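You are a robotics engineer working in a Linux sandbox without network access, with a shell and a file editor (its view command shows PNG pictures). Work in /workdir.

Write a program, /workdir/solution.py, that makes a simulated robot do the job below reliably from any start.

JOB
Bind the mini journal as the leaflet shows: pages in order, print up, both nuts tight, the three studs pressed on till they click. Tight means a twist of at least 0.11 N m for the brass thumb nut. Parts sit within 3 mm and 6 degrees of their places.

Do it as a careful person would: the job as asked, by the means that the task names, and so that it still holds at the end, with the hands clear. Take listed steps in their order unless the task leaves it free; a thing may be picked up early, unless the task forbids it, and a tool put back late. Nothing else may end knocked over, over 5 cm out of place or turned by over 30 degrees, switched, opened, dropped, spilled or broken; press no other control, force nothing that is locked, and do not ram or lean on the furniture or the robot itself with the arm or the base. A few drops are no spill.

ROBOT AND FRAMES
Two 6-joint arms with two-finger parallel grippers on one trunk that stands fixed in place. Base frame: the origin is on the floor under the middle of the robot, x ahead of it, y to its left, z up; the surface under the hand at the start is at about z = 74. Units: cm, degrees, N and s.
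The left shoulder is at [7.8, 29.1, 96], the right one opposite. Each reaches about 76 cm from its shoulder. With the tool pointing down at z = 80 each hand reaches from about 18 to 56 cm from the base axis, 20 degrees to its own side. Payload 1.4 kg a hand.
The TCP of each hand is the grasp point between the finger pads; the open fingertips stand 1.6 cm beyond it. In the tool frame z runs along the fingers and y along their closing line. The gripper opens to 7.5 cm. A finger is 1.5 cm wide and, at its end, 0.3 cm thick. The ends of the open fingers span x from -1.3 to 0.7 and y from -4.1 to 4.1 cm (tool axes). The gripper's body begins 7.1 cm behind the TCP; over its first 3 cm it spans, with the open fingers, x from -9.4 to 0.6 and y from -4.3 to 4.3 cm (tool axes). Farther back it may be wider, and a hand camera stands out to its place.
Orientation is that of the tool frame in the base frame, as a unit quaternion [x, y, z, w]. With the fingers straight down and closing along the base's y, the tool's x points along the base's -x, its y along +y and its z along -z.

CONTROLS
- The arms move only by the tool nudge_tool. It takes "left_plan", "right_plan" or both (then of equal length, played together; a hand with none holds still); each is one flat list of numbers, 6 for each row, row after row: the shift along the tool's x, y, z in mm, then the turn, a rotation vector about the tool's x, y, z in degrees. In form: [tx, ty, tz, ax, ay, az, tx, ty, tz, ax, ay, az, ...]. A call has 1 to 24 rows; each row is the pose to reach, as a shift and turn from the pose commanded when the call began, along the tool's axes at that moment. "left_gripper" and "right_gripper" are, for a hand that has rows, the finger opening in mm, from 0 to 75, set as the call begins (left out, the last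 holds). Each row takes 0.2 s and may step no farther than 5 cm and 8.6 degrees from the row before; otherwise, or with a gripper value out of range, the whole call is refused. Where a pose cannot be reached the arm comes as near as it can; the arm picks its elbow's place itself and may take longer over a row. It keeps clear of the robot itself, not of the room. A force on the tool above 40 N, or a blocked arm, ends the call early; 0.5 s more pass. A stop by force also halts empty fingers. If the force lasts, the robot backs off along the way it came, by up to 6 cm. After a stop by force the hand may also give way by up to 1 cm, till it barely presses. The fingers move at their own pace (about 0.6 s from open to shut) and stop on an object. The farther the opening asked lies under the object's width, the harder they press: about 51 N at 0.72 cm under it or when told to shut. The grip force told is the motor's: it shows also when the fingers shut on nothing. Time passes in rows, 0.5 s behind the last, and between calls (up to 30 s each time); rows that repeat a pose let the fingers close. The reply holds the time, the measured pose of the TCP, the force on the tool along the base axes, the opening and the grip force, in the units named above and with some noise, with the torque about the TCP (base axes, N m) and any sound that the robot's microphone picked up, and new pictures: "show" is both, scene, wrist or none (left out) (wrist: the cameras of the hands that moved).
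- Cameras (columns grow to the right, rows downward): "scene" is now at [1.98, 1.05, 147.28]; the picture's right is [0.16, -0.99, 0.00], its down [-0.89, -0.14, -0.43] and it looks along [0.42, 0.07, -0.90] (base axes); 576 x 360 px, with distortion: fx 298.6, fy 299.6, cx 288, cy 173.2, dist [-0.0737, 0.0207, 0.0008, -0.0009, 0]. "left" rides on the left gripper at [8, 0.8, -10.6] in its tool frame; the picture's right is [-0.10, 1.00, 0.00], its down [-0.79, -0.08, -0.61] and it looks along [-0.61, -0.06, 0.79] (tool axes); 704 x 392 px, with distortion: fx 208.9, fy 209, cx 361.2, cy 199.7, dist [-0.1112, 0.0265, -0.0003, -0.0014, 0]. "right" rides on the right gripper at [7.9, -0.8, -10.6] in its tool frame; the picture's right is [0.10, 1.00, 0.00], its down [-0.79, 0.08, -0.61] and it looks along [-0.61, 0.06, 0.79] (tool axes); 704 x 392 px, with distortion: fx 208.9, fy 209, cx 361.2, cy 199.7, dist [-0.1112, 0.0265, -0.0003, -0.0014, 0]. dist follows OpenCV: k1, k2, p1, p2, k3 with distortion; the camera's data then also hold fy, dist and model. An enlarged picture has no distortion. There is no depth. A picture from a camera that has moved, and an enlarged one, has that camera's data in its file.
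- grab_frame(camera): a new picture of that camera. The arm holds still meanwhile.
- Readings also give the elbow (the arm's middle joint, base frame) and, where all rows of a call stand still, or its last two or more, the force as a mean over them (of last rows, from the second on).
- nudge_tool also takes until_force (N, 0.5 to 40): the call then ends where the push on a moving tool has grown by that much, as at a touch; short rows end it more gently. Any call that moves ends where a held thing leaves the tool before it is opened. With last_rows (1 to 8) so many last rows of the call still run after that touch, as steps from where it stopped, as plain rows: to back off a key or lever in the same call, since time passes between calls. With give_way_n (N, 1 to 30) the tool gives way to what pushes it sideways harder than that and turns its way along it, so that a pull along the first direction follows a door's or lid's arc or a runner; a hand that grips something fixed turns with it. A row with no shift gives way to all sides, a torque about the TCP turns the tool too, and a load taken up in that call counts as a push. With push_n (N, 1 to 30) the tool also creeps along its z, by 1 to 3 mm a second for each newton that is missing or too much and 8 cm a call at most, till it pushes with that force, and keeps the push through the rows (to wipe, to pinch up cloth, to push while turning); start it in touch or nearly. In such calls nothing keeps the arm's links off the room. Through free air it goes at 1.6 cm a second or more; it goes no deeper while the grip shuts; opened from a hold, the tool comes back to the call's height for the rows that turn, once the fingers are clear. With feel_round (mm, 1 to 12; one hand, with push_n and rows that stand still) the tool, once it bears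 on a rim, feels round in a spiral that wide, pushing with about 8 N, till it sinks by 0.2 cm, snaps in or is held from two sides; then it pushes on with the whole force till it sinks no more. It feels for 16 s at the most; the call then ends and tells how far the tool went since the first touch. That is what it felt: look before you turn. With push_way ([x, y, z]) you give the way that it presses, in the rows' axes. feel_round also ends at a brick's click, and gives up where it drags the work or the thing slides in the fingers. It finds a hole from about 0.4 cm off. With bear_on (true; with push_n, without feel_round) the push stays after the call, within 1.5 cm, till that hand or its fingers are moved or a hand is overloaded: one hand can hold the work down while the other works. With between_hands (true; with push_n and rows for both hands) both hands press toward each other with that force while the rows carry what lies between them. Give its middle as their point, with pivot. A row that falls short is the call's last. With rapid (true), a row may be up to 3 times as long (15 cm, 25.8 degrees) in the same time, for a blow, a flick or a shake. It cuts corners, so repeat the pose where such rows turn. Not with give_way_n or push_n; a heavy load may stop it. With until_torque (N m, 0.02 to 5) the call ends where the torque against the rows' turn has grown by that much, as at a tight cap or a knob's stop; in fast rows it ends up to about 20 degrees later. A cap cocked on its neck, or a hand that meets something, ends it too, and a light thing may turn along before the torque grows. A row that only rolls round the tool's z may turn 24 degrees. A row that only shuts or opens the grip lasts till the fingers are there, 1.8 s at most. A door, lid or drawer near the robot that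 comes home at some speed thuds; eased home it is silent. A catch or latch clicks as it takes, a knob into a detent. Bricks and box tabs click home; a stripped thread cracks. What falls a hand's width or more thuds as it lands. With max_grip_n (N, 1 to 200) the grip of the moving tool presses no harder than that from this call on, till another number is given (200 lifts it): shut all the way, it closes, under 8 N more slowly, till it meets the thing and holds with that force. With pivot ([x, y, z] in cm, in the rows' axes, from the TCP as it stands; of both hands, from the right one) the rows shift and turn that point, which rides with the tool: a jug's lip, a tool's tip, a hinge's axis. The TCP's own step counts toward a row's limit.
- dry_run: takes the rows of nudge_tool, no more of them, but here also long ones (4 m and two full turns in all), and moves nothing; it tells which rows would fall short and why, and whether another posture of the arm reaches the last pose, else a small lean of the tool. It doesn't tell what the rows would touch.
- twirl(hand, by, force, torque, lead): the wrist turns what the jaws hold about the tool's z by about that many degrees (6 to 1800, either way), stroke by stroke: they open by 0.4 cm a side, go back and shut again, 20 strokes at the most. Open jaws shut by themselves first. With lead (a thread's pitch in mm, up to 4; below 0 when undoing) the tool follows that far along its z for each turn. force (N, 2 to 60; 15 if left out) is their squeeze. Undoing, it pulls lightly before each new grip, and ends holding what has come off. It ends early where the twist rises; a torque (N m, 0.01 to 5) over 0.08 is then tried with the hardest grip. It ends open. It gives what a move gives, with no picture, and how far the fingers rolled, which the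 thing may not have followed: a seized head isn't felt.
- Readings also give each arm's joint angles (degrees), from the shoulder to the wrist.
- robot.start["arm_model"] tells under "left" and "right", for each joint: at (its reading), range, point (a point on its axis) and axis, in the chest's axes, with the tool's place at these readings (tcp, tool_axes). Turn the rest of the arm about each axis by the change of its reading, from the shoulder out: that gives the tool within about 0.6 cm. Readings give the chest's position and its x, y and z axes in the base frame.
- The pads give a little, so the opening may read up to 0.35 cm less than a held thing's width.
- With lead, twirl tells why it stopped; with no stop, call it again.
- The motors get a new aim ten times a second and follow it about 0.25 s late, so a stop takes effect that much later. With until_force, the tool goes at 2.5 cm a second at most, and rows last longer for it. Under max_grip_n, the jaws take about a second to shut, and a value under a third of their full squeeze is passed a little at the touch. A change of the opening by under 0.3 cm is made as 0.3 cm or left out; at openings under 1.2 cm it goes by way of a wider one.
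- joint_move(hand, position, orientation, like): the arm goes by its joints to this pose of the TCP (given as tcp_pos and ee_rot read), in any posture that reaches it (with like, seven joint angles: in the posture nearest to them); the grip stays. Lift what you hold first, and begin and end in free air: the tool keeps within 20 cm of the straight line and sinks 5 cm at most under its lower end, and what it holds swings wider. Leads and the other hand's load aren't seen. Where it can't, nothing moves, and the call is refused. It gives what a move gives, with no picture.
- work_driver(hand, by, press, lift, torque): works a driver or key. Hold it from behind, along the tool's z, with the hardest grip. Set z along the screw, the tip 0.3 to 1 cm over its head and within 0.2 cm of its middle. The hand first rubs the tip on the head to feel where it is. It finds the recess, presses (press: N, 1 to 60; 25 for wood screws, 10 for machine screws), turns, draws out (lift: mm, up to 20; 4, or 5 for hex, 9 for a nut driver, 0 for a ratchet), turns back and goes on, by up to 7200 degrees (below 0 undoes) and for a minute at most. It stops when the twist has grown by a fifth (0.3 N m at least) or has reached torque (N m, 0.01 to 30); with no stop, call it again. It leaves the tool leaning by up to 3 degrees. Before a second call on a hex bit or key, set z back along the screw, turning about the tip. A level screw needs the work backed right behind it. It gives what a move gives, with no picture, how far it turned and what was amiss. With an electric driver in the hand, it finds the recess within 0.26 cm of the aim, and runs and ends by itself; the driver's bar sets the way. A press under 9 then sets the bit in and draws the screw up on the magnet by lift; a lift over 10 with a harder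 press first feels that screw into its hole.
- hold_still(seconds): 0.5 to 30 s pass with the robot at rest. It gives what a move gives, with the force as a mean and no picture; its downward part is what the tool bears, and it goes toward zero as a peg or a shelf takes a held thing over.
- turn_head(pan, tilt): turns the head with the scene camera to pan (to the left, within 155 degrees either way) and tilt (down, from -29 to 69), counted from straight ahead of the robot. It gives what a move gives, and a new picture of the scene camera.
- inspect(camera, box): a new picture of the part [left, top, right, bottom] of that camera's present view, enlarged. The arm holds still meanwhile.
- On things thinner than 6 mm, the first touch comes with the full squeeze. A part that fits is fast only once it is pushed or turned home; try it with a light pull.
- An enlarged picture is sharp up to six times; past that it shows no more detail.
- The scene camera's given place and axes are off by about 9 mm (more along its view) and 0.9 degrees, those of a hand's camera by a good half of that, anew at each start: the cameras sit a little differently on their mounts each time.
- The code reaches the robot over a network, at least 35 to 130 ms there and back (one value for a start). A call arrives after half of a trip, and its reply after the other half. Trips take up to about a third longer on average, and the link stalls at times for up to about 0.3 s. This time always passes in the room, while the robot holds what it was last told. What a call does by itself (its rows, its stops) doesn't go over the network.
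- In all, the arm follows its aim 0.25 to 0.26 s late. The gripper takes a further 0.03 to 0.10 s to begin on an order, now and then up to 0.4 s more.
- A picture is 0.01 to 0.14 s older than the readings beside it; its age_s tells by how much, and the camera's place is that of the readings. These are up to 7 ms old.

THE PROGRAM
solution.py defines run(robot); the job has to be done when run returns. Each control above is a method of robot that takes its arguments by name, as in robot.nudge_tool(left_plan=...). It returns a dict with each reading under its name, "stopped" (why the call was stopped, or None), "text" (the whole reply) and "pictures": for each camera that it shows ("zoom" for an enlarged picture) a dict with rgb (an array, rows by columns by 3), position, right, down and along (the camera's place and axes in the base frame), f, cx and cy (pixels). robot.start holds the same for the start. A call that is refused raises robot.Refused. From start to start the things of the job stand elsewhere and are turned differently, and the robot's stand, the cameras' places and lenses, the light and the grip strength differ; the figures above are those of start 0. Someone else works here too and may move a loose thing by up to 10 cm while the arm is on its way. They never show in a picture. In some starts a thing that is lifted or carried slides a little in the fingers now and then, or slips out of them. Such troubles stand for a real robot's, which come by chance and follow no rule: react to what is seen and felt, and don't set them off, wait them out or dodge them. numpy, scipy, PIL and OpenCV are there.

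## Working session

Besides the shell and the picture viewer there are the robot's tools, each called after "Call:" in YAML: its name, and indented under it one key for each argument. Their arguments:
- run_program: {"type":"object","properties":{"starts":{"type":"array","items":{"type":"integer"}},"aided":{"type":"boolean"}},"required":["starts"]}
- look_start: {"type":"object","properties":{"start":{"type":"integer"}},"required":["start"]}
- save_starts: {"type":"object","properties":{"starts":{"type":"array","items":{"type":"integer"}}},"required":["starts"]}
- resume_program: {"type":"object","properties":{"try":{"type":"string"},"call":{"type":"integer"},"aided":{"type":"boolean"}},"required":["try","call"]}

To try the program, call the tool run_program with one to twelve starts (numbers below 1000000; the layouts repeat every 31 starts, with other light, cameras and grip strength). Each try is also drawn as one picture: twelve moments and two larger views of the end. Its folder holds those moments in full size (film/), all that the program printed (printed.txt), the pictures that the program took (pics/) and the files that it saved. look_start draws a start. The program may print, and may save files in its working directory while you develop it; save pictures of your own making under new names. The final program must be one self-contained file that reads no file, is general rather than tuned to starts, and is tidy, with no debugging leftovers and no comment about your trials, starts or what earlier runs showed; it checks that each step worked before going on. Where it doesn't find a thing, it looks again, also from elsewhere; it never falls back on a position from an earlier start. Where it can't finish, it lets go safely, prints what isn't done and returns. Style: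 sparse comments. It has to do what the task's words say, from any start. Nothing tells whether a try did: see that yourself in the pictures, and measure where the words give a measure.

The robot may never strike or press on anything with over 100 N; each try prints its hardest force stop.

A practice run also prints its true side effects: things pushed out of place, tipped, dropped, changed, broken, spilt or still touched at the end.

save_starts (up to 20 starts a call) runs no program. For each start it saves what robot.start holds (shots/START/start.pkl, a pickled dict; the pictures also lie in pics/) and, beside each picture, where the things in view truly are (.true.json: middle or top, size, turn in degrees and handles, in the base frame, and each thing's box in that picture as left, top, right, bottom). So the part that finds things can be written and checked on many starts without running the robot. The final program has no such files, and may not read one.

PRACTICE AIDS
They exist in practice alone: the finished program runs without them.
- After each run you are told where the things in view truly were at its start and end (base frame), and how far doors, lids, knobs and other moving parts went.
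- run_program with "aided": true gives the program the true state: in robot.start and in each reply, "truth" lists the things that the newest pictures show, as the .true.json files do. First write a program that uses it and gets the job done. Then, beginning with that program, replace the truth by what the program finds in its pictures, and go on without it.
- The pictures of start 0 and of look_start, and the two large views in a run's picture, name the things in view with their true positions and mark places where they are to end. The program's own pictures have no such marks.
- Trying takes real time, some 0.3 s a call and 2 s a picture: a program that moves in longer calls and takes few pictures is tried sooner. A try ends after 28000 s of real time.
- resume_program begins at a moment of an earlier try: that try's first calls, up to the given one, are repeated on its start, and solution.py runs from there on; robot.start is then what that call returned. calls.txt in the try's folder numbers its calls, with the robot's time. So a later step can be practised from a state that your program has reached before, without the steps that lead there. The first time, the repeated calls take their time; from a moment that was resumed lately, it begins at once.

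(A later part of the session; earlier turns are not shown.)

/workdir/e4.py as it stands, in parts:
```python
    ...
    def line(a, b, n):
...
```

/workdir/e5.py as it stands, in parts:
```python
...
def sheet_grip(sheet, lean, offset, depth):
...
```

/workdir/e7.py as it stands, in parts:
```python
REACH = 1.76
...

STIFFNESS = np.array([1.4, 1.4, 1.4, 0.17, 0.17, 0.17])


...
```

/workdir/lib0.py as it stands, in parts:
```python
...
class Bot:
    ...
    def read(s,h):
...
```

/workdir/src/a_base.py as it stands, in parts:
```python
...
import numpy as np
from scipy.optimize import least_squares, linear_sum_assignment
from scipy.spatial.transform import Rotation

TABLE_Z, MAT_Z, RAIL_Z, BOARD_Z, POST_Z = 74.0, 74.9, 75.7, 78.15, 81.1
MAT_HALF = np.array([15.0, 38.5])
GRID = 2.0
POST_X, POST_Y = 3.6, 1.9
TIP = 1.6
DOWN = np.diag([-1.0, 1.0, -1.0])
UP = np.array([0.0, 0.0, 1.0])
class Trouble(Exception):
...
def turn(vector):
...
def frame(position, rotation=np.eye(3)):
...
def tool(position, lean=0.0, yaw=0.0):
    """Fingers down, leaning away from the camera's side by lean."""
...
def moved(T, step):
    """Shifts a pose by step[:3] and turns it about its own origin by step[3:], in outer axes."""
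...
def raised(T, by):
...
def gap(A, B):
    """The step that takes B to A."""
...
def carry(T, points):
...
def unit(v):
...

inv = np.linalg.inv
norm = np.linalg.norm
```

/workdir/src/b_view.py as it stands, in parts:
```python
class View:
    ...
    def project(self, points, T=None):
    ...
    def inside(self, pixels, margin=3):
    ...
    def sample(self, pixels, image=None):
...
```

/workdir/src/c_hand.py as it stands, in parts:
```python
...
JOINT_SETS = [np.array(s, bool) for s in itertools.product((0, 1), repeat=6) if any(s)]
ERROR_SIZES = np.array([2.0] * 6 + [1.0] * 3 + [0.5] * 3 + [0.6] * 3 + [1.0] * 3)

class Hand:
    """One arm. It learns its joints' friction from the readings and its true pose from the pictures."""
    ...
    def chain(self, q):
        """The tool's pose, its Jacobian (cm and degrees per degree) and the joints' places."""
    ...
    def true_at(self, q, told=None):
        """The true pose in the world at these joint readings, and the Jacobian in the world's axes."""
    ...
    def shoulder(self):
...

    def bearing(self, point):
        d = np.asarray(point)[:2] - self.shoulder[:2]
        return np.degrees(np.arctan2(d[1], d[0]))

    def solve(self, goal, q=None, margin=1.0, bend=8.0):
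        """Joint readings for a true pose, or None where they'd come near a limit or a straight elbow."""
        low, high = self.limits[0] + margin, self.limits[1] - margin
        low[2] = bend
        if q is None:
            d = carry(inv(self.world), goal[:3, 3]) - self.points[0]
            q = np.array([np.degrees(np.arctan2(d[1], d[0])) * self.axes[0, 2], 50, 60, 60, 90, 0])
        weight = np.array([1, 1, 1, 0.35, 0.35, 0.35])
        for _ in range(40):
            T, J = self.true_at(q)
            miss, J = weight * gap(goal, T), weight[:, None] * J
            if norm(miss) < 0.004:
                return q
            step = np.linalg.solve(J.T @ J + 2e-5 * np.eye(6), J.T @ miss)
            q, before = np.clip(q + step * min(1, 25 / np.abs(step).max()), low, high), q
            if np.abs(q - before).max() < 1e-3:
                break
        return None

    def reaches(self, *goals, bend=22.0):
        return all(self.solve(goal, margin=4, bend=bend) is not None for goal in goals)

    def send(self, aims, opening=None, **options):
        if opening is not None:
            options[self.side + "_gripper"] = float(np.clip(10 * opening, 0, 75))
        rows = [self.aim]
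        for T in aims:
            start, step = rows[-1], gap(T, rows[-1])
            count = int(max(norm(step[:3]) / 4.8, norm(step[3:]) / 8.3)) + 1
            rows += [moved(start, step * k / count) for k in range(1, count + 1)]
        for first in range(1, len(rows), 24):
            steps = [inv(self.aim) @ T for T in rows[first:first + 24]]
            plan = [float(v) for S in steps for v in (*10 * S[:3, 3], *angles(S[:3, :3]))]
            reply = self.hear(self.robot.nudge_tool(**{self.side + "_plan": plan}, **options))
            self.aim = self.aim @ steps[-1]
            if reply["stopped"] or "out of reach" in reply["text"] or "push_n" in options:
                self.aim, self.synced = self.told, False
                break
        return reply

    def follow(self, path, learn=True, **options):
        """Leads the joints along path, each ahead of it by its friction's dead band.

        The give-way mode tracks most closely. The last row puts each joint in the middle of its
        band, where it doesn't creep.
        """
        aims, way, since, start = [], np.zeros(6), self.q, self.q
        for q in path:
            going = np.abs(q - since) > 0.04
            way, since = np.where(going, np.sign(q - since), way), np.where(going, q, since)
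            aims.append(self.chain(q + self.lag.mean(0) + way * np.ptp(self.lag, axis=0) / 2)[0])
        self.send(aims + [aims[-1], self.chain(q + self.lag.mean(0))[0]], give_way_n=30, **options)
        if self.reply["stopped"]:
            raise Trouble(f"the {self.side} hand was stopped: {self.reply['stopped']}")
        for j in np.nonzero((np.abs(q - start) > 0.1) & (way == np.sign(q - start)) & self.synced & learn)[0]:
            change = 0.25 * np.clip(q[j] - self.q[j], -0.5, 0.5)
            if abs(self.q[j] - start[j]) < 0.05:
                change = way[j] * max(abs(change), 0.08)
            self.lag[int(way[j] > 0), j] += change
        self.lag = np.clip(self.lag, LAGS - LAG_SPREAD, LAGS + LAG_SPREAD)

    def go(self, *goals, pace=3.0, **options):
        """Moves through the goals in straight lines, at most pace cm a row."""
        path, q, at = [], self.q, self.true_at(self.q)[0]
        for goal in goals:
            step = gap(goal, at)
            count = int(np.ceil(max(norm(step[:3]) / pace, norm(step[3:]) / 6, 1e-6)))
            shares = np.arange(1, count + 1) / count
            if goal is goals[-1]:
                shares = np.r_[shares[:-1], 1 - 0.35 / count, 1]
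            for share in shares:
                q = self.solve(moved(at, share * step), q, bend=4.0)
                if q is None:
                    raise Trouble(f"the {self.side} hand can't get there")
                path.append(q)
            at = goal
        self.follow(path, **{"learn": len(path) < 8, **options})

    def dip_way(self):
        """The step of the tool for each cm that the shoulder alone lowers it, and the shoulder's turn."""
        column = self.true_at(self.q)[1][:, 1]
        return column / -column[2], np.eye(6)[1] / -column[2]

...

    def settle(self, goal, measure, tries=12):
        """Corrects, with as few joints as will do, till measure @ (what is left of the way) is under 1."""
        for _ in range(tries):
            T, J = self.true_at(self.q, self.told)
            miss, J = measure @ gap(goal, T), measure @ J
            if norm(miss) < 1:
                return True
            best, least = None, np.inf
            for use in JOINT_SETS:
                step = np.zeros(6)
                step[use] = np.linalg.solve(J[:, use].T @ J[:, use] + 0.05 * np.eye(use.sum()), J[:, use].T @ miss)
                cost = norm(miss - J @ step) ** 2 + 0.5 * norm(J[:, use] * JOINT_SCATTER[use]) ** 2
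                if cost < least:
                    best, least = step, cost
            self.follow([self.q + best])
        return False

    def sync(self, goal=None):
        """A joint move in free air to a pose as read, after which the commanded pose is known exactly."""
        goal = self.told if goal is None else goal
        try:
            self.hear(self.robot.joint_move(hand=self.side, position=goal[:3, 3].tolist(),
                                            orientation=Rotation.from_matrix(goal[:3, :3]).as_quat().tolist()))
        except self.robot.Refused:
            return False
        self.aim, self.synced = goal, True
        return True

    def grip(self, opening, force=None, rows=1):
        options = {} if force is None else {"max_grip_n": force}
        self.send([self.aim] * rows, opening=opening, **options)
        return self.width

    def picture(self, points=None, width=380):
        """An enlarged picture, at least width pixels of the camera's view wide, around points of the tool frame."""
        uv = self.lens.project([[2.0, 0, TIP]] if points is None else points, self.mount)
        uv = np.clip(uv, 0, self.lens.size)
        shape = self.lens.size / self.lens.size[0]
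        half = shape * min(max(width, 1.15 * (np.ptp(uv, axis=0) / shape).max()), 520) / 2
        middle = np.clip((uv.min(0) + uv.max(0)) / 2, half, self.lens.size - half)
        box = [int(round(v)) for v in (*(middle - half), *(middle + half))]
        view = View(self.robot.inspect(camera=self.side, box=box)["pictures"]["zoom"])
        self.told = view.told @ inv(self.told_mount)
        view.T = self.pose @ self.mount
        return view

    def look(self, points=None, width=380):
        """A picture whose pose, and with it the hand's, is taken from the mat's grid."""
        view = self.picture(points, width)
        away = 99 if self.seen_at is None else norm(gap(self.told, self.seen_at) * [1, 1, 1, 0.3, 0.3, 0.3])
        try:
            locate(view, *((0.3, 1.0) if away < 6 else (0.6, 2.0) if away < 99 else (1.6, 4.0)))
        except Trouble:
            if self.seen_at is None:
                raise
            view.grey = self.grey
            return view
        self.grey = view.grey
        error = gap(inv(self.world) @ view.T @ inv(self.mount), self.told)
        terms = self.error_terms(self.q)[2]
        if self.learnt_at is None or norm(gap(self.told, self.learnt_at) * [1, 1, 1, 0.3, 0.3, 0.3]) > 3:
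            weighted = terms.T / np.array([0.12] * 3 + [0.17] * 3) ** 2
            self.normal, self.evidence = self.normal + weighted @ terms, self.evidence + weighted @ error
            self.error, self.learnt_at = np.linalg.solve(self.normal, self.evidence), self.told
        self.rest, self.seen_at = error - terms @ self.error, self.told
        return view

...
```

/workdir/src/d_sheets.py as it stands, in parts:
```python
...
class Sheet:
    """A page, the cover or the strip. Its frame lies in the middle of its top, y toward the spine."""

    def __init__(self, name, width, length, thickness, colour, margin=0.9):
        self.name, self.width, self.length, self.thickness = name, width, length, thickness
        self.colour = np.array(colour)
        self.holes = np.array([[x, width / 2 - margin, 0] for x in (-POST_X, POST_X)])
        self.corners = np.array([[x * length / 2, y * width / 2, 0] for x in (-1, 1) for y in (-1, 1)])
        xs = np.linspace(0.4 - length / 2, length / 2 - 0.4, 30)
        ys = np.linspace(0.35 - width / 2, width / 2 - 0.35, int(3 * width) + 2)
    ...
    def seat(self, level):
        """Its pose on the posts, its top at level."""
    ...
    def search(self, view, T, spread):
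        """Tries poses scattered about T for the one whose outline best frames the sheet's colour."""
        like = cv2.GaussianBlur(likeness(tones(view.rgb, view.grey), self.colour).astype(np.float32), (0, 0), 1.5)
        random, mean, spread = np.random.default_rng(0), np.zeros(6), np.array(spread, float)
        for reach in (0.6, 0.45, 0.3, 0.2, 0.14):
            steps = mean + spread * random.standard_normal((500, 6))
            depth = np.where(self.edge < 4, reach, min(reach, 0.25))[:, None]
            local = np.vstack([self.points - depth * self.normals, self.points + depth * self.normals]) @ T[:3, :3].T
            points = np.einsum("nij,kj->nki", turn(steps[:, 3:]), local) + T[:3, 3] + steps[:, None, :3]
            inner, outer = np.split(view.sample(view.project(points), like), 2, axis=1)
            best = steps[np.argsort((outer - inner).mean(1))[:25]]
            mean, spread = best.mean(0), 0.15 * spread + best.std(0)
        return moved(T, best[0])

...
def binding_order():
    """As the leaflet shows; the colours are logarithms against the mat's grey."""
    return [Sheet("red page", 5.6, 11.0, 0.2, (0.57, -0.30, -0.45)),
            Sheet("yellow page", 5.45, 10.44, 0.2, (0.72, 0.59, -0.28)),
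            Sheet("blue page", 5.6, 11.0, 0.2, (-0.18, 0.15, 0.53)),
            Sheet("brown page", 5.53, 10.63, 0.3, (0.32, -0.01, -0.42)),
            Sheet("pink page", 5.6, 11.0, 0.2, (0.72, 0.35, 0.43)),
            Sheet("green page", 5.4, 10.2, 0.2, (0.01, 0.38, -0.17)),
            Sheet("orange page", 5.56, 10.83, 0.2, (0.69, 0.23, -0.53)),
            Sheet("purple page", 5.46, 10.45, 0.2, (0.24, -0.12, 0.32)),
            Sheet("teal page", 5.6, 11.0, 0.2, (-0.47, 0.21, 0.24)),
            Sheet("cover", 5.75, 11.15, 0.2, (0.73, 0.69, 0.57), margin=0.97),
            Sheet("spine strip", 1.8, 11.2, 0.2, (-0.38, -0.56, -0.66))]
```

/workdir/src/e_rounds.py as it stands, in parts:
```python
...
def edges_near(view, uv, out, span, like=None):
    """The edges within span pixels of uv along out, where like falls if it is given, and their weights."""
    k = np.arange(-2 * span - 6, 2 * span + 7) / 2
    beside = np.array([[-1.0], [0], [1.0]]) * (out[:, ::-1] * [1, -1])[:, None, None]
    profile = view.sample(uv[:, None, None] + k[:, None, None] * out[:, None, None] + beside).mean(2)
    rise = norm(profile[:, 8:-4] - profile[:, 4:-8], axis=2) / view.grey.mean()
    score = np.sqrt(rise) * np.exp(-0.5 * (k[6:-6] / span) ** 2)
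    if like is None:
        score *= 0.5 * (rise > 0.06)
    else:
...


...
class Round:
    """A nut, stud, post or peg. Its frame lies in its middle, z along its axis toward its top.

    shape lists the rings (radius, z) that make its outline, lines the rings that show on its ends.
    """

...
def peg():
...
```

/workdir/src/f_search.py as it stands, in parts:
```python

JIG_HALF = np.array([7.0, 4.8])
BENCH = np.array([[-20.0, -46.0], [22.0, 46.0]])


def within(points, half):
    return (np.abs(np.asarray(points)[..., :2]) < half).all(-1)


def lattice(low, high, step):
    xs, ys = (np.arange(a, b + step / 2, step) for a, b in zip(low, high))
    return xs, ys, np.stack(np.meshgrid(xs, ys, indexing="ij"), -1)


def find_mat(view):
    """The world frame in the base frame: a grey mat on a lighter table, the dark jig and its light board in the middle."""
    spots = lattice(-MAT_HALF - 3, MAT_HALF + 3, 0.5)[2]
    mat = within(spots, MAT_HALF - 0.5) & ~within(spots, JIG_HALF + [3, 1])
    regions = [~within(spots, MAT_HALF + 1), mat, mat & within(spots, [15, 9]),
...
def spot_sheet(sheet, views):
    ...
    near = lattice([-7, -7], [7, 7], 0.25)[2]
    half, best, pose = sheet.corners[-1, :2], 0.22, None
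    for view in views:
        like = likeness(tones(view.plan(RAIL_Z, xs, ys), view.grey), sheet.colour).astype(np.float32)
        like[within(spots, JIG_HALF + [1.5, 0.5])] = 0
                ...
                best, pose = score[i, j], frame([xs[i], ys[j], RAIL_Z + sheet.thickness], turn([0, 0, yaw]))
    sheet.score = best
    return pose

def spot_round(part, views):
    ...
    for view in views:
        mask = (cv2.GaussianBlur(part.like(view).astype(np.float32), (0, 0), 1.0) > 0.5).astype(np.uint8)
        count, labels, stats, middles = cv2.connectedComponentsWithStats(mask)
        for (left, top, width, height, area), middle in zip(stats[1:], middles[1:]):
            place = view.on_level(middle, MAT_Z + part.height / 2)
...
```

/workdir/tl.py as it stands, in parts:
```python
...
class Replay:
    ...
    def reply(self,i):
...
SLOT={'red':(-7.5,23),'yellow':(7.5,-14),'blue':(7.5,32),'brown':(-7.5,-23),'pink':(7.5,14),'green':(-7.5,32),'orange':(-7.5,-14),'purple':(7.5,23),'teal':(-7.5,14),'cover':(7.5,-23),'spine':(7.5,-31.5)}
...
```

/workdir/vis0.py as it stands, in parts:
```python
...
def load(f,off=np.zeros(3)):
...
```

View /workdir/pics/m.png

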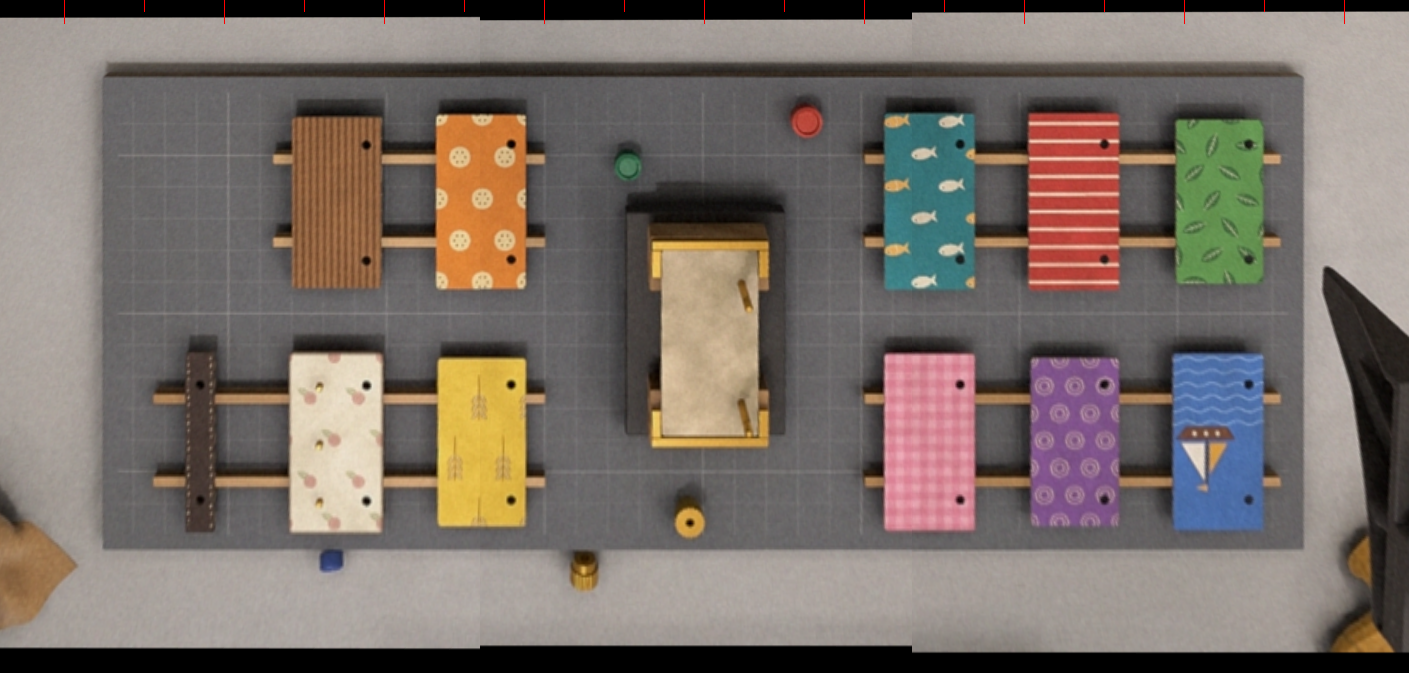

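```bash
cd /workdir && cat > t20.py <<'E'
exec(open('tl.py').read())
exec(open('e5.py').read())
class Rb: pass
r=Rb(); r.start=pickle.load(open('shots/17/start.pkl','rb')); H=[Hand(r,'left'),Hand(r,'right')]
for o in ((37.5,8.5),(37.5,-6.5),(42.5,13.5),(47.5,-1.5),(47.5,13.5),(52.5,8.5),(47.5,3.5),(47.5,-6.5)):
    out=[]
    for h in H: h.world=frame([-o[0],-o[1],0])
    for sheet in binding_order():
        sheet.T = frame([*SLOT[sheet.name.split()[0]], RAIL_Z + sheet.thickness]); seat=sheet.seat(81.3)
        opts=[]
        for lean, off, h in itertools.product(range(0, 50, 5), (0, -1.5), H):
            G=sheet_grip(sheet, lean, off, 0.3)
            q=h.solve(seat@G,margin=4,bend=25)
            if q is not None and h.solve(sheet.T@G,margin=3,bend=20) is not None: opts.append((lean / 10 - 0.5 * off + max(0, 60 - q[2]) / 10,lean,off,h.side[0],q[2]))
        c=min(opts) if opts else None
        out.append(sheet.name[:3]+(' none' if c is None else ' %s%d%s/%d'%(c[3],c[1],'*' if c[2] else '',c[4])))
    print(o,' | '.join(out))
E
python3 t20.py
```

```text
(37.5, 8.5) red l0/87 | yel l10/100 | blu l0/87 | bro l0/87 | pin l0/87 | gre l0/87 | ora l0/87 | pur l0/87 | tea l0/87 | cov r15/59 | spi r20/58
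(37.5, -6.5) red l10/60 | yel r0/83 | blu l10/60 | bro r0/83 | pin l10/60 | gre l10/60 | ora r0/83 | pur l10/60 | tea r0/83 | cov r0/83 | spi r0/79
(42.5, 13.5) red l0/79 | yel l15/100 | blu l0/79 | bro l0/79 | pin l0/79 | gre l0/79 | ora l0/79 | pur l0/79 | tea l0/79 | cov l30/118 | spi r45/57
(47.5, -1.5) red l20/59 | yel r15/58 | blu l20/59 | bro r15/59 | pin l20/59 | gre l20/59 | ora r15/58 | pur l20/59 | tea r15/59 | cov r15/59 | spi r20/62
(47.5, 13.5) red l0/57 | yel l25/100 | blu l10/77 | bro l10/77 | pin l5/67 | gre l0/57 | ora l0/57 | pur l5/68 | tea l0/57 | cov l40/118 | spi r45/40
(52.5, 8.5) red l15/55 | yel l45/104 | blu l15/55 | bro l35/91 | pin l15/55 | gre l15/55 | ora l15/55 | pur l15/55 | tea l15/55 | cov r45/59 | spi r45/50
(47.5, 3.5) red l15/65 | yel r25/61 | blu l15/65 | bro r25/61 | pin l15/65 | gre l15/65 | ora l15/65 | pur l15/65 | tea l15/65 | cov r25/61 | spi r30/63
(47.5, -6.5) red r30/95 | yel r10/63 | blu l30/59 | bro r10/63 | pin l30/59 | gre l30/59 | ora r10/63 | pur l30/59 | tea r10/63 | cov r10/63 | spi r10/57
```

```bash
cd /workdir && mkdir -p old && cp -r src old/src_v1 && rm src/d_sheets.py src/e_rounds.py && python3 - <<'E'
s=open('src/a_base.py').read()
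s=s.replace('74.0, 74.9, 75.7, 78.15, 81.1','74.0, 74.9, 75.7, 78.14, 81.1').replace('MAT_HALF = np.array([15.0, 38.5])','MAT_HALF, JIG_HALF = np.array([15.0, 38.0]), np.array([7.0, 4.8])')
s=s.replace('POST_X, POST_Y = 3.6, 1.9\nTIP = 1.6\n','POST_X, POST_Y, PEG_Y = 3.6, 1.9, -1.0\nTIP, REACH, PAD = 1.6, 1.76, 0.6\n').replace(', linear_sum_assignment','')
s=s.replace('''inv = np.linalg.inv''','''def within(points, half):
    return (np.abs(np.asarray(points)[..., :2]) < half).all(-1)


def heading(v):
    return np.degrees(np.arctan2(v[1], v[0]))


def tilt(T):
    return np.degrees(np.arccos(np.clip(T[2, 2], -1, 1)))


inv = np.linalg.inv''')
open('src/a_base.py','w').write(s)

s=open('src/f_search.py').read()
s=s.replace('JIG_HALF = np.array([7.0, 4.8])\n','').replace('''def within(points, half):
    return (np.abs(np.asarray(points)[..., :2]) < half).all(-1)


''','').replace('    sheet.score = best\n','')
open('src/f_search.py','w').write(s)

s=open('src/c_hand.py').read()
s=s.replace('ERROR_SIZES =','STIFFNESS = np.array([1.4, 1.4, 1.4, 0.17, 0.17, 0.17])\nERROR_SIZES =')
a=s.index('    def bearing(self'); b=s.index('    def send(self')
s=s[:a]+'''    def bearing(self, point):
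        return heading(np.asarray(point)[:2] - self.shoulder[:2])

    def nearest(self, goal, q=None, margin=1.0, bend=5.0):
        """The joint readings that come nearest to a true pose, and by how much they miss it."""
        low, high = self.limits[0] + margin, self.limits[1] - margin
        low[2] = bend
        if q is None:
            swing = heading(carry(inv(self.world), goal[:3, 3]) - self.points[0])
            roll = (heading((inv(self.world) @ goal)[:2, 1]) - 90 - swing + 180) % 360 - 180
            q = np.clip([swing * self.axes[0, 2], 50, 60, 60, 90, roll * self.axes[5, 2]], low, high)
        weight = np.array([1, 1, 1, 0.35, 0.35, 0.35])
        for _ in range(30):
            T, J = self.true_at(q)
            miss, J = weight * gap(goal, T), weight[:, None] * J
            if norm(miss) < 0.004:
                break
            J = J * ~np.where(J.T @ miss < 0, q <= low, q >= high)
            step = np.linalg.solve(J.T @ J + 2e-5 * np.eye(6), J.T @ miss)
            q, before = np.clip(q + step * min(1, 25 / max(np.abs(step).max(), 1e-9)), low, high), q
            if np.abs(q - before).max() < 0.005:
                break
        return q, norm(miss)

    def elbow(self, goal, margin=4.0):
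        """How far the elbow is bent at a pose, 0 where it is out of reach."""
        if norm(goal[:2, 3] - self.shoulder[:2]) > 73:
            return 0
        q, miss = self.nearest(goal, margin=margin)
        return q[2] if miss < 0.02 else 0

'''+s[b:]
a=s.index('        if self.reply["stopped"]:\n            raise'); b=s.index('        for j in np.nonzero')
s=s[:a]+'''        if self.reply["stopped"] and "torque grew" not in self.reply["stopped"]:
            raise Trouble(f"the {self.side} hand was stopped: {self.reply['stopped']}")
'''+s[b:]
a=s.index('    def go(self'); b=s.index('    def dip_way')
s=s[:a]+'''    def line(self, q, goal, pace, slack=0.1):
        at = self.true_at(q)[0]
        step, path = gap(goal, at), []
        count = int(np.ceil(max(norm(step[:3]) / pace, norm(step[3:]) / 6, 1e-6)))
        for share in np.arange(1, count + 1) / count:
            q, miss = self.nearest(moved(at, share * step), q)
            if miss > slack:
                raise Trouble(f"the {self.side} hand can't get there")
            path.append(q)
        return path

    def arrive(self, path, **options):
        before = path[-2] if len(path) > 1 else self.q
        self.follow(path[:-1] + [0.35 * before + 0.65 * path[-1], path[-1]], **{"learn": len(path) < 7, **options})

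    def go(self, *goals, pace=2.5, slack=0.1, **options):
        """Moves through the goals in straight lines, at most pace cm a row."""
        path = [self.q]
        for goal in goals:
            path += self.line(path[-1], goal, pace, slack)
        self.arrive(path[1:], **options)

    def travel(self, goal, lift, **options):
        """Rises, crosses by the joints and comes down to goal; lift tells how far a pose has to be raised."""
        path = self.line(self.q, raised(self.pose, lift(self.pose)), 1.5, 9)
        over = self.nearest(raised(goal, lift(goal)))[0]
        count = int(np.max(np.abs(over - path[-1]) / [3.5, 4, 6, 6, 6, 6])) + 2
        for q in np.linspace(path[-1], over, count)[1:]:
            T = self.true_at(q)[0]
            path.append(self.nearest(raised(T, lift(T)), q)[0])
        self.arrive(path + self.line(path[-1], goal, 2.0, 9), **options)

'''+s[b:]
s=s.replace('''    def settle(self''','''    def bear(self, q, point, forces):
        """Presses straight down at point with these forces in turn, by winding the joints' springs from q."""
        T, J = self.true_at(q)
        give = (np.degrees(J[:3].T @ -UP) + J[3:].T @ np.cross(point - T[:3, 3], -UP)) / 100 / STIFFNESS
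        return self.send([self.chain(q + self.lag.mean(0) + give * force)[0] for force in forces], give_way_n=30)

    def settle(self''')
s=s.replace('''orientation=Rotation.from_matrix(goal[:3, :3]).as_quat().tolist()))''','''orientation=Rotation.from_matrix(goal[:3, :3]).as_quat().tolist(),
                                            like=np.insert(self.q, 2, 0).tolist()))''')
s=s.replace('''    def grip(self, opening, force=None, rows=1):
        options = {} if force is None else {"max_grip_n": force}
        self.send([self.aim] * rows, opening=opening, **options)''','''    def grip(self, opening, force=None):
        self.send([self.aim], opening=opening, **({"max_grip_n": force} if force else {}))''')
s=s.replace('''    def picture(self, points=None, width=380):
        """An enlarged picture, at least width pixels of the camera's view wide, around points of the tool frame."""
        uv = self.lens.project([[2.0, 0, TIP]] if points is None else points, self.mount)
        uv = np.clip(uv, 0, self.lens.size)''','''    def picture(self, points, width):
        """An enlarged picture around points, at least width pixels of the camera's view wide."""
        uv = np.clip(self.lens.project(np.atleast_2d(points), self.pose @ self.mount), 0, self.lens.size)''')
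s=s.replace('''        view.T = self.pose @ self.mount
''','''        view.T, view.grey = self.pose @ self.mount, self.grey
''').replace('def look(self, points=None, width=380)','def look(self, points, width=380)').replace('''            view.grey = self.grey
            return view''','''            view.grey, view.support = self.grey, 0
            return view''')
open('src/c_hand.py','w').write(s)
E
cat > src/d_things.py <<'E'


def tones(rgb, grey):
    return np.log((rgb + 8) / (grey + 8))


def circle(radius, z, count=40):
    a = np.arange(count) * 2 * np.pi / count
    return np.c_[radius * np.cos(a), radius * np.sin(a), np.full(count, z)]


def edges_near(view, uv, out, span, like=None):
    """The edges within span pixels of uv along out, where like falls if it is given, and their weights."""
    k = np.arange(-2 * span - 6, 2 * span + 7) / 2
    beside = np.array([[-1.3], [0], [1.3]]) * (out[:, ::-1] * [1, -1])[:, None, None]
    profile = view.sample(uv[:, None, None] + k[:, None, None] * out[:, None, None] + beside).mean(2)
    rise = norm(profile[:, 8:-4] - profile[:, 4:-8], axis=2) / view.grey.mean()
    score = np.sqrt(rise) * np.exp(-0.5 * (k[6:-6] / span) ** 2)
    if like is None:
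        score *= 0.5 * (rise > 0.06)
    else:
        likes = like(profile)
        score *= likes[:, :-12] * (1.02 - likes[:, 12:])
    score = score[:, 1:-1] * (rise[:, 1:-1] >= rise[:, :-2]) * (rise[:, 1:-1] > rise[:, 2:])
    rows, i = np.arange(len(uv)), score.argmax(1)
    before, peak, after = rise[rows, i], rise[rows, i + 1], rise[rows, i + 2]
    offset = k[i + 7] + 0.25 * (before - after) / np.minimum(before - 2 * peak + after, -1e-9)
    weight = np.minimum(score[rows, i] / 0.25, 1) * (score[rows, i] > 0.04) * view.inside(uv, span + 4)
    return uv + (offset * (weight > 0))[:, None] * out, weight


class Thing:
    """Something whose pose T is fitted to its edges in pictures.

    Its marks are, for each piece of edge: its point, how that may swell, the number of its edge,
    the way out of it in the picture, and the pixel and weight of the edge found there.
    """

    T = None

    def fit(self, views, prior, sigma, start=None):
        """The pose, and for each of its edges the share that the pictures bear out."""
        T = prior if start is None else start
        for reach, noise in ((0.33, 2.5), (0.18, 1.1), (0.11, 0.6), (0.09, 0.5)):
            spans = [int(np.clip(reach * view.f[0] / norm(T[:3, 3] - view.T[:3, 3]), 3, 25)) for view in views]
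            marks = [self.marks(view, T, span, reach < 0.15) for view, span in zip(views, spans)]
            edge, weight = (np.concatenate([m[i] for m in marks]) for i in (2, 5))

            def misses(step):
                pose = moved(T, step[:6])
                return np.concatenate([((view.project(carry(pose, points + swell @ step[6:])) - found) * out).sum(1)
                                       for view, (points, swell, _, out, found, _) in zip(views, marks)])

            def errors(step):
                e = misses(step) / noise
                return np.r_[0.7 * weight * np.sign(e) * np.sqrt(np.log1p(e * e)),
                             gap(moved(T, step[:6]), prior) / sigma, step[6:]]

            step = least_squares(errors, np.zeros(8), method="lm", max_nfev=120).x
            good = (np.abs(misses(step)) < 1.4) & (weight > 0)
            T = moved(T, step[:6])
        return T, np.bincount(edge, good, 6) / np.maximum(np.bincount(edge, minlength=6), 1)


class Sheet(Thing):
    """A page, the cover or the strip. Its frame lies in the middle of its top, y toward the spine."""

    def __init__(self, name, width, length, colour, thickness=0.16, margin=0.9):
        self.name, self.width, self.length, self.thickness = name, width, length, thickness
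        self.colour = np.array(colour)
        self.holes = np.array([[x, width / 2 - margin, 0] for x in (-POST_X, POST_X)])
        self.shell = np.array([[x * length / 2, y * width / 2, 0] for x in (-1, 1) for y in (-1, 1)])
        xs = np.linspace(0.4 - length / 2, length / 2 - 0.4, 30)
        ys = np.linspace(0.35 - width / 2, width / 2 - 0.35, int(3 * width) + 2)
        edges = [(np.array([[x, s * width / 2, 0] for x in xs]), np.tile([0, s, 0], (len(xs), 1))) for s in (-1, 1)]
        edges += [(np.array([[s * length / 2, y, 0] for y in ys]), np.tile([s, 0, 0], (len(ys), 1))) for s in (-1, 1)]
        edges += [(hole + circle(0.3, 0, 16), -circle(1, 0, 16)) for hole in self.holes]
        self.points, self.normals = (np.vstack(a) for a in zip(*edges))
        self.edge = np.concatenate([[i] * len(e[0]) for i, e in enumerate(edges)])
        self.swell = self.normals[:, :, None] * np.c_[0.012 * (self.edge < 4), 0.03 * (self.edge >= 4)][:, None]
        self.face = np.array([[x, y, 0] for x in 0.9 * xs for y in np.linspace(-0.3, 0.3, 5) * width])

    def like(self, tone, colour=None):
        """How well tones match its colour, from 0 to 1, with allowance for shade."""
        colour = self.colour if colour is None else colour
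        light = tone.mean(-1) - colour.mean()
        hue = norm(tone - colour - light[..., None], axis=-1) / (0.05 + 0.25 * norm(colour - colour.mean()))
        return np.exp(-0.5 * hue ** 2 - 0.5 * (light / np.where(light < 0, 0.55, 0.25)) ** 2)

    def marks(self, view, T, span, fine):
        seen = np.median(tones(view.sample(view.project(carry(T, self.face))), view.grey), 0)
        colour = seen if self.like(seen) > 0.3 else self.colour
        points, normals = carry(T, self.points), self.normals @ T[:3, :3].T
        uv = view.project(points)
        out = unit(view.project(points + 0.02 * np.cross(T[:3, 2], normals)) - uv)[:, ::-1] * [1, -1]
        out *= np.sign((out * (view.project(points + 0.02 * normals) - uv)).sum(1, keepdims=True))
        found = edges_near(view, uv, out, span, lambda rgb: self.like(tones(rgb, view.grey), colour))
        return self.points, self.swell, self.edge, out, *found

    def search(self, view, T, spread):
        """Tries poses scattered about T for the one whose outline best frames the sheet's colour."""
        like = cv2.GaussianBlur(self.like(tones(view.rgb, view.grey)).astype(np.float32), (0, 0), 1.5)
        random, mean, spread = np.random.default_rng(0), np.zeros(6), np.array(spread, float)
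        for reach in (0.7, 0.55, 0.4, 0.3, 0.2, 0.14):
            steps = mean + spread * random.standard_normal((600, 6))
            depth = np.where(self.edge < 4, reach, min(reach, 0.25))[:, None]
            local = np.vstack([self.points - depth * self.normals, self.points + depth * self.normals]) @ T[:3, :3].T
            points = np.einsum("nij,kj->nki", turn(steps[:, 3:]), local) + T[:3, 3] + steps[:, None, :3]
            inner, outer = np.split(view.sample(view.project(points), like), 2, axis=1)
            best = steps[np.argsort((outer - inner).mean(1))[:25]]
            mean, spread = best.mean(0), 0.15 * spread + best.std(0)
        return moved(T, best[0])

    @staticmethod
    def sureness(shares):
        return (shares[0] + shares[1] + np.sort(shares[2:])[-2:].sum()) / 4


class Round(Thing):
    """A nut, stud, post or peg. Its frame lies in its middle, z along its axis toward its top.

    shape lists the rings (radius, z) that make its outline, lines the rings that show on its ends.
    """

    def __init__(self, name, hue, shape, lines=()):
        self.name, self.hue, self.lines = name, np.array(hue) - 1 / 3, lines
        self.shell = np.vstack([circle(*ring) for ring in shape])
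        self.radius, self.height = self.shell[:, 0].max(), np.ptp(self.shell[:, 2])
        self.width = 2 * self.radius
        self.waist = np.linspace(*[z for radius, z in shape if radius == self.radius], 9)[:, None] * UP

    def like(self, rgb, grey):
        """How well pixels match its hue, from 0 to 1, whatever their brightness."""
        c = rgb / grey
        c = (c - c.mean(-1, keepdims=True)) / (c.sum(-1, keepdims=True) + 0.15)
        share = c @ self.hue / (self.hue @ self.hue)
        off = norm(c - share[..., None] * self.hue, axis=-1) / norm(self.hue) / np.maximum(share, 0.3)
        return np.clip(share / 0.35 - 0.9, 0, 1) * np.exp(-(off / 0.36) ** 4)

    def outline(self, view, T, count=60):
        uv = view.project(carry(T, self.shell))
        hull = cv2.convexHull(uv.astype(np.float32), returnPoints=False)[:, 0]
        hull = np.r_[hull, hull[0]]
        sides = np.diff(uv[hull], axis=0)
        run = np.r_[0, np.cumsum(norm(sides, axis=1))]
        at = (np.arange(count) + 0.5) / count * run[-1]
        points = np.stack([np.interp(at, run, c) for c in self.shell[hull].T], 1)
        return points, unit(sides[np.searchsorted(run, at) - 1][:, ::-1] * [1, -1])

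    def marks(self, view, T, span, fine):
        points, out = self.outline(view, T)
        found = edges_near(view, view.project(carry(T, points)), out, span, lambda rgb: self.like(rgb, view.grey))
        marks, eye = [(points, np.zeros(len(out), int), out, *found)], unit(carry(inv(T), view.T[:3, 3]))
        for i, (radius, z) in enumerate(self.lines, 1):
            if fine and eye[2] * np.sign(z) > 0.25:
                points = circle(radius, z, int(16 + 20 * radius))
                uv = view.project(carry(T, points))
                out = unit((np.roll(uv, 1, 0) - np.roll(uv, -1, 0))[:, ::-1] * [1, -1])
                marks.append((points, np.full(len(out), i), out, *edges_near(view, uv, out, max(span // 2, 2))))
        points, *rest = (np.concatenate(a) for a in zip(*marks))
        return points, points[:, :, None] * [0.03, 0], *rest

    @staticmethod
    def sureness(shares):
        return shares[0]


BRASS = (0.52, 0.37, 0.11)
POST = Round("post", BRASS, [(0.25, -0.5), (0.25, 0.35), (0.15, 0.5)], [(0.15, 0.5)])
PEG = Round("peg", BRASS, [(0.22, -0.18), (0.22, 0.09), (0.15, 0.18)], [(0.15, 0.18)])


def binding_order():
    """As the leaflet shows; the colours are logarithms against the mat's grey."""
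    return [Sheet("red page", 5.6, 11.0, (0.57, -0.30, -0.45)),
            Sheet("yellow page", 5.45, 10.44, (0.72, 0.59, -0.28)),
            Sheet("blue page", 5.6, 11.0, (-0.18, 0.15, 0.53)),
            Sheet("brown page", 5.53, 10.63, (0.32, -0.01, -0.42), thickness=0.3),
            Sheet("pink page", 5.6, 11.0, (0.72, 0.35, 0.43)),
            Sheet("green page", 5.4, 10.2, (0.01, 0.38, -0.17)),
            Sheet("orange page", 5.56, 10.83, (0.69, 0.23, -0.53)),
            Sheet("purple page", 5.46, 10.45, (0.24, -0.12, 0.32)),
            Sheet("teal page", 5.6, 11.0, (-0.47, 0.21, 0.24)),
            Sheet("cover", 5.75, 11.15, (0.73, 0.69, 0.57), thickness=0.24, margin=0.97),
            Sheet("spine strip", 1.8, 11.2, (-0.38, -0.56, -0.66))]


def nuts():
    shape, lines = [(0.68, -0.7), (0.89, -0.2), (0.89, 0.7)], [(0.89, 0.7), (0.26, 0.7), (0.68, -0.7), (0.26, -0.7)]
    return [Round(f"{place} nut", BRASS, shape, lines) for place in ("near", "far")]


def studs():
    """From the near peg to the far one, as the leaflet shows."""
    kinds = [("blue stud", 0.75, (0.22, 0.28, 0.5)), ("green stud", 0.85, (0.21, 0.49, 0.3)), ("red stud", 0.95, (0.61, 0.22, 0.17))]
    return [Round(name, hue, [(r - 0.05, -0.45), (r, -0.4), (r, 0.33), (r - 0.12, 0.45)], [(r - 0.22, 0.45), (0.26, -0.45)])
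            for name, r, hue in kinds]
E
sed -i 's/likeness(tones(view.plan(RAIL_Z, xs, ys), view.grey), sheet.colour)/sheet.like(tones(view.plan(RAIL_Z, xs, ys), view.grey))/; s/sheet.corners\[-1, :2\]/sheet.shell[-1, :2]/; s/part.like(view).astype/part.like(view.rgb, view.grey).astype/; s/count, labels, stats, middles = /_, _, stats, middles = /; s/for (left, top, width, height, area), middle/for (_, _, width, height, area), middle/' src/f_search.py
cat > src/g_room.py <<'E'


def ground(points, margin=0.12):
    """The height of the fixed things under points: table, mat, rails, jig and the leaflet behind them."""
    points = np.asarray(points)
    x, y = points[..., 0], points[..., 1]
    rail = (np.abs(np.abs(np.abs(x) - 7.5) - 2.7) < 0.3 + margin) & (np.abs(y) > 9.9 - margin)
    rail &= (y < 36 + margin) & (y > np.where(x < 0, -26.9, -34.4) - margin)
    kinds = [(x > 25 + (points[..., 2] - TABLE_Z) / 5) & (np.abs(y) < 25), within(points, np.array([6.3, 3.5]) + margin),
             within(points, JIG_HALF + margin), rail, within(points, MAT_HALF + margin)]
    return np.select(kinds, [105, 80.1, 75.9, RAIL_Z, MAT_Z], TABLE_Z)


def finger_points(opening):
    rise, across, side, out = np.array(list(itertools.product((0, 0.6, 1.3, 2.5), np.linspace(0, 1, 5), (-1, 1), (0, 1)))).T
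    return np.c_[PAD - across * (2 * PAD + rise), side * (opening / 2 + out * (0.35 + 0.22 * rise)), REACH - rise]


def body_points(hand):
    body = list(itertools.product((-9.4, -6, -3, 0.6), np.linspace(-4.5, 4.5, 7), (-7.1, -10.1)))
    return np.vstack([body, hand.mount[:3, 3] + list(itertools.product((-1.4, 1.4), repeat=3))])


def headroom(points, others=()):
    """How far the lowest of the points stays above the fixed things and the other small parts."""
    z = ground(points)
    for part in others:
        near = norm(points[:, :2] - part.T[:2, 3], axis=1) < part.radius + 0.2
        z = np.where(near, np.maximum(z, carry(part.T, part.shell)[:, 2].max()), z)
    return (points[:, 2] - z).min()


def crossing_lift(points, floor):
    """How far points have to be raised to pass over floor, and higher over the jig."""
    away = norm(np.maximum(np.abs(points[:, :2]) - [8.5, 6.0], 0), axis=1)
    return max((np.maximum(floor, POST_Z + 2.2 - away) - points[:, 2]).max(), 0)


def pinch(lean, yaw, low, shift=0.0):
    """The tool's pose about a point: the fingers' ends shift beyond it, their lowest corner low above it."""
    R = tool([0, 0, 0], lean, yaw)
    place = turn([0, 0, yaw]) @ [shift, 0, low + PAD * abs(np.sin(np.radians(lean)))]
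    return frame(place - carry(R, [0, 0, REACH]), R[:3, :3])


def on_pads(points):
    """The share of points, in the tool's frame, that lie well within the finger pads."""
    x, rise = points[:, 0], REACH - points[:, 2]
    return np.clip(np.min([PAD - x, rise, (x + PAD + rise) * 0.7], axis=0) / 0.2, 0, 1).mean()
E
python3 -c "exec(open('tl.py').read())"
```

```text
(no output)
```

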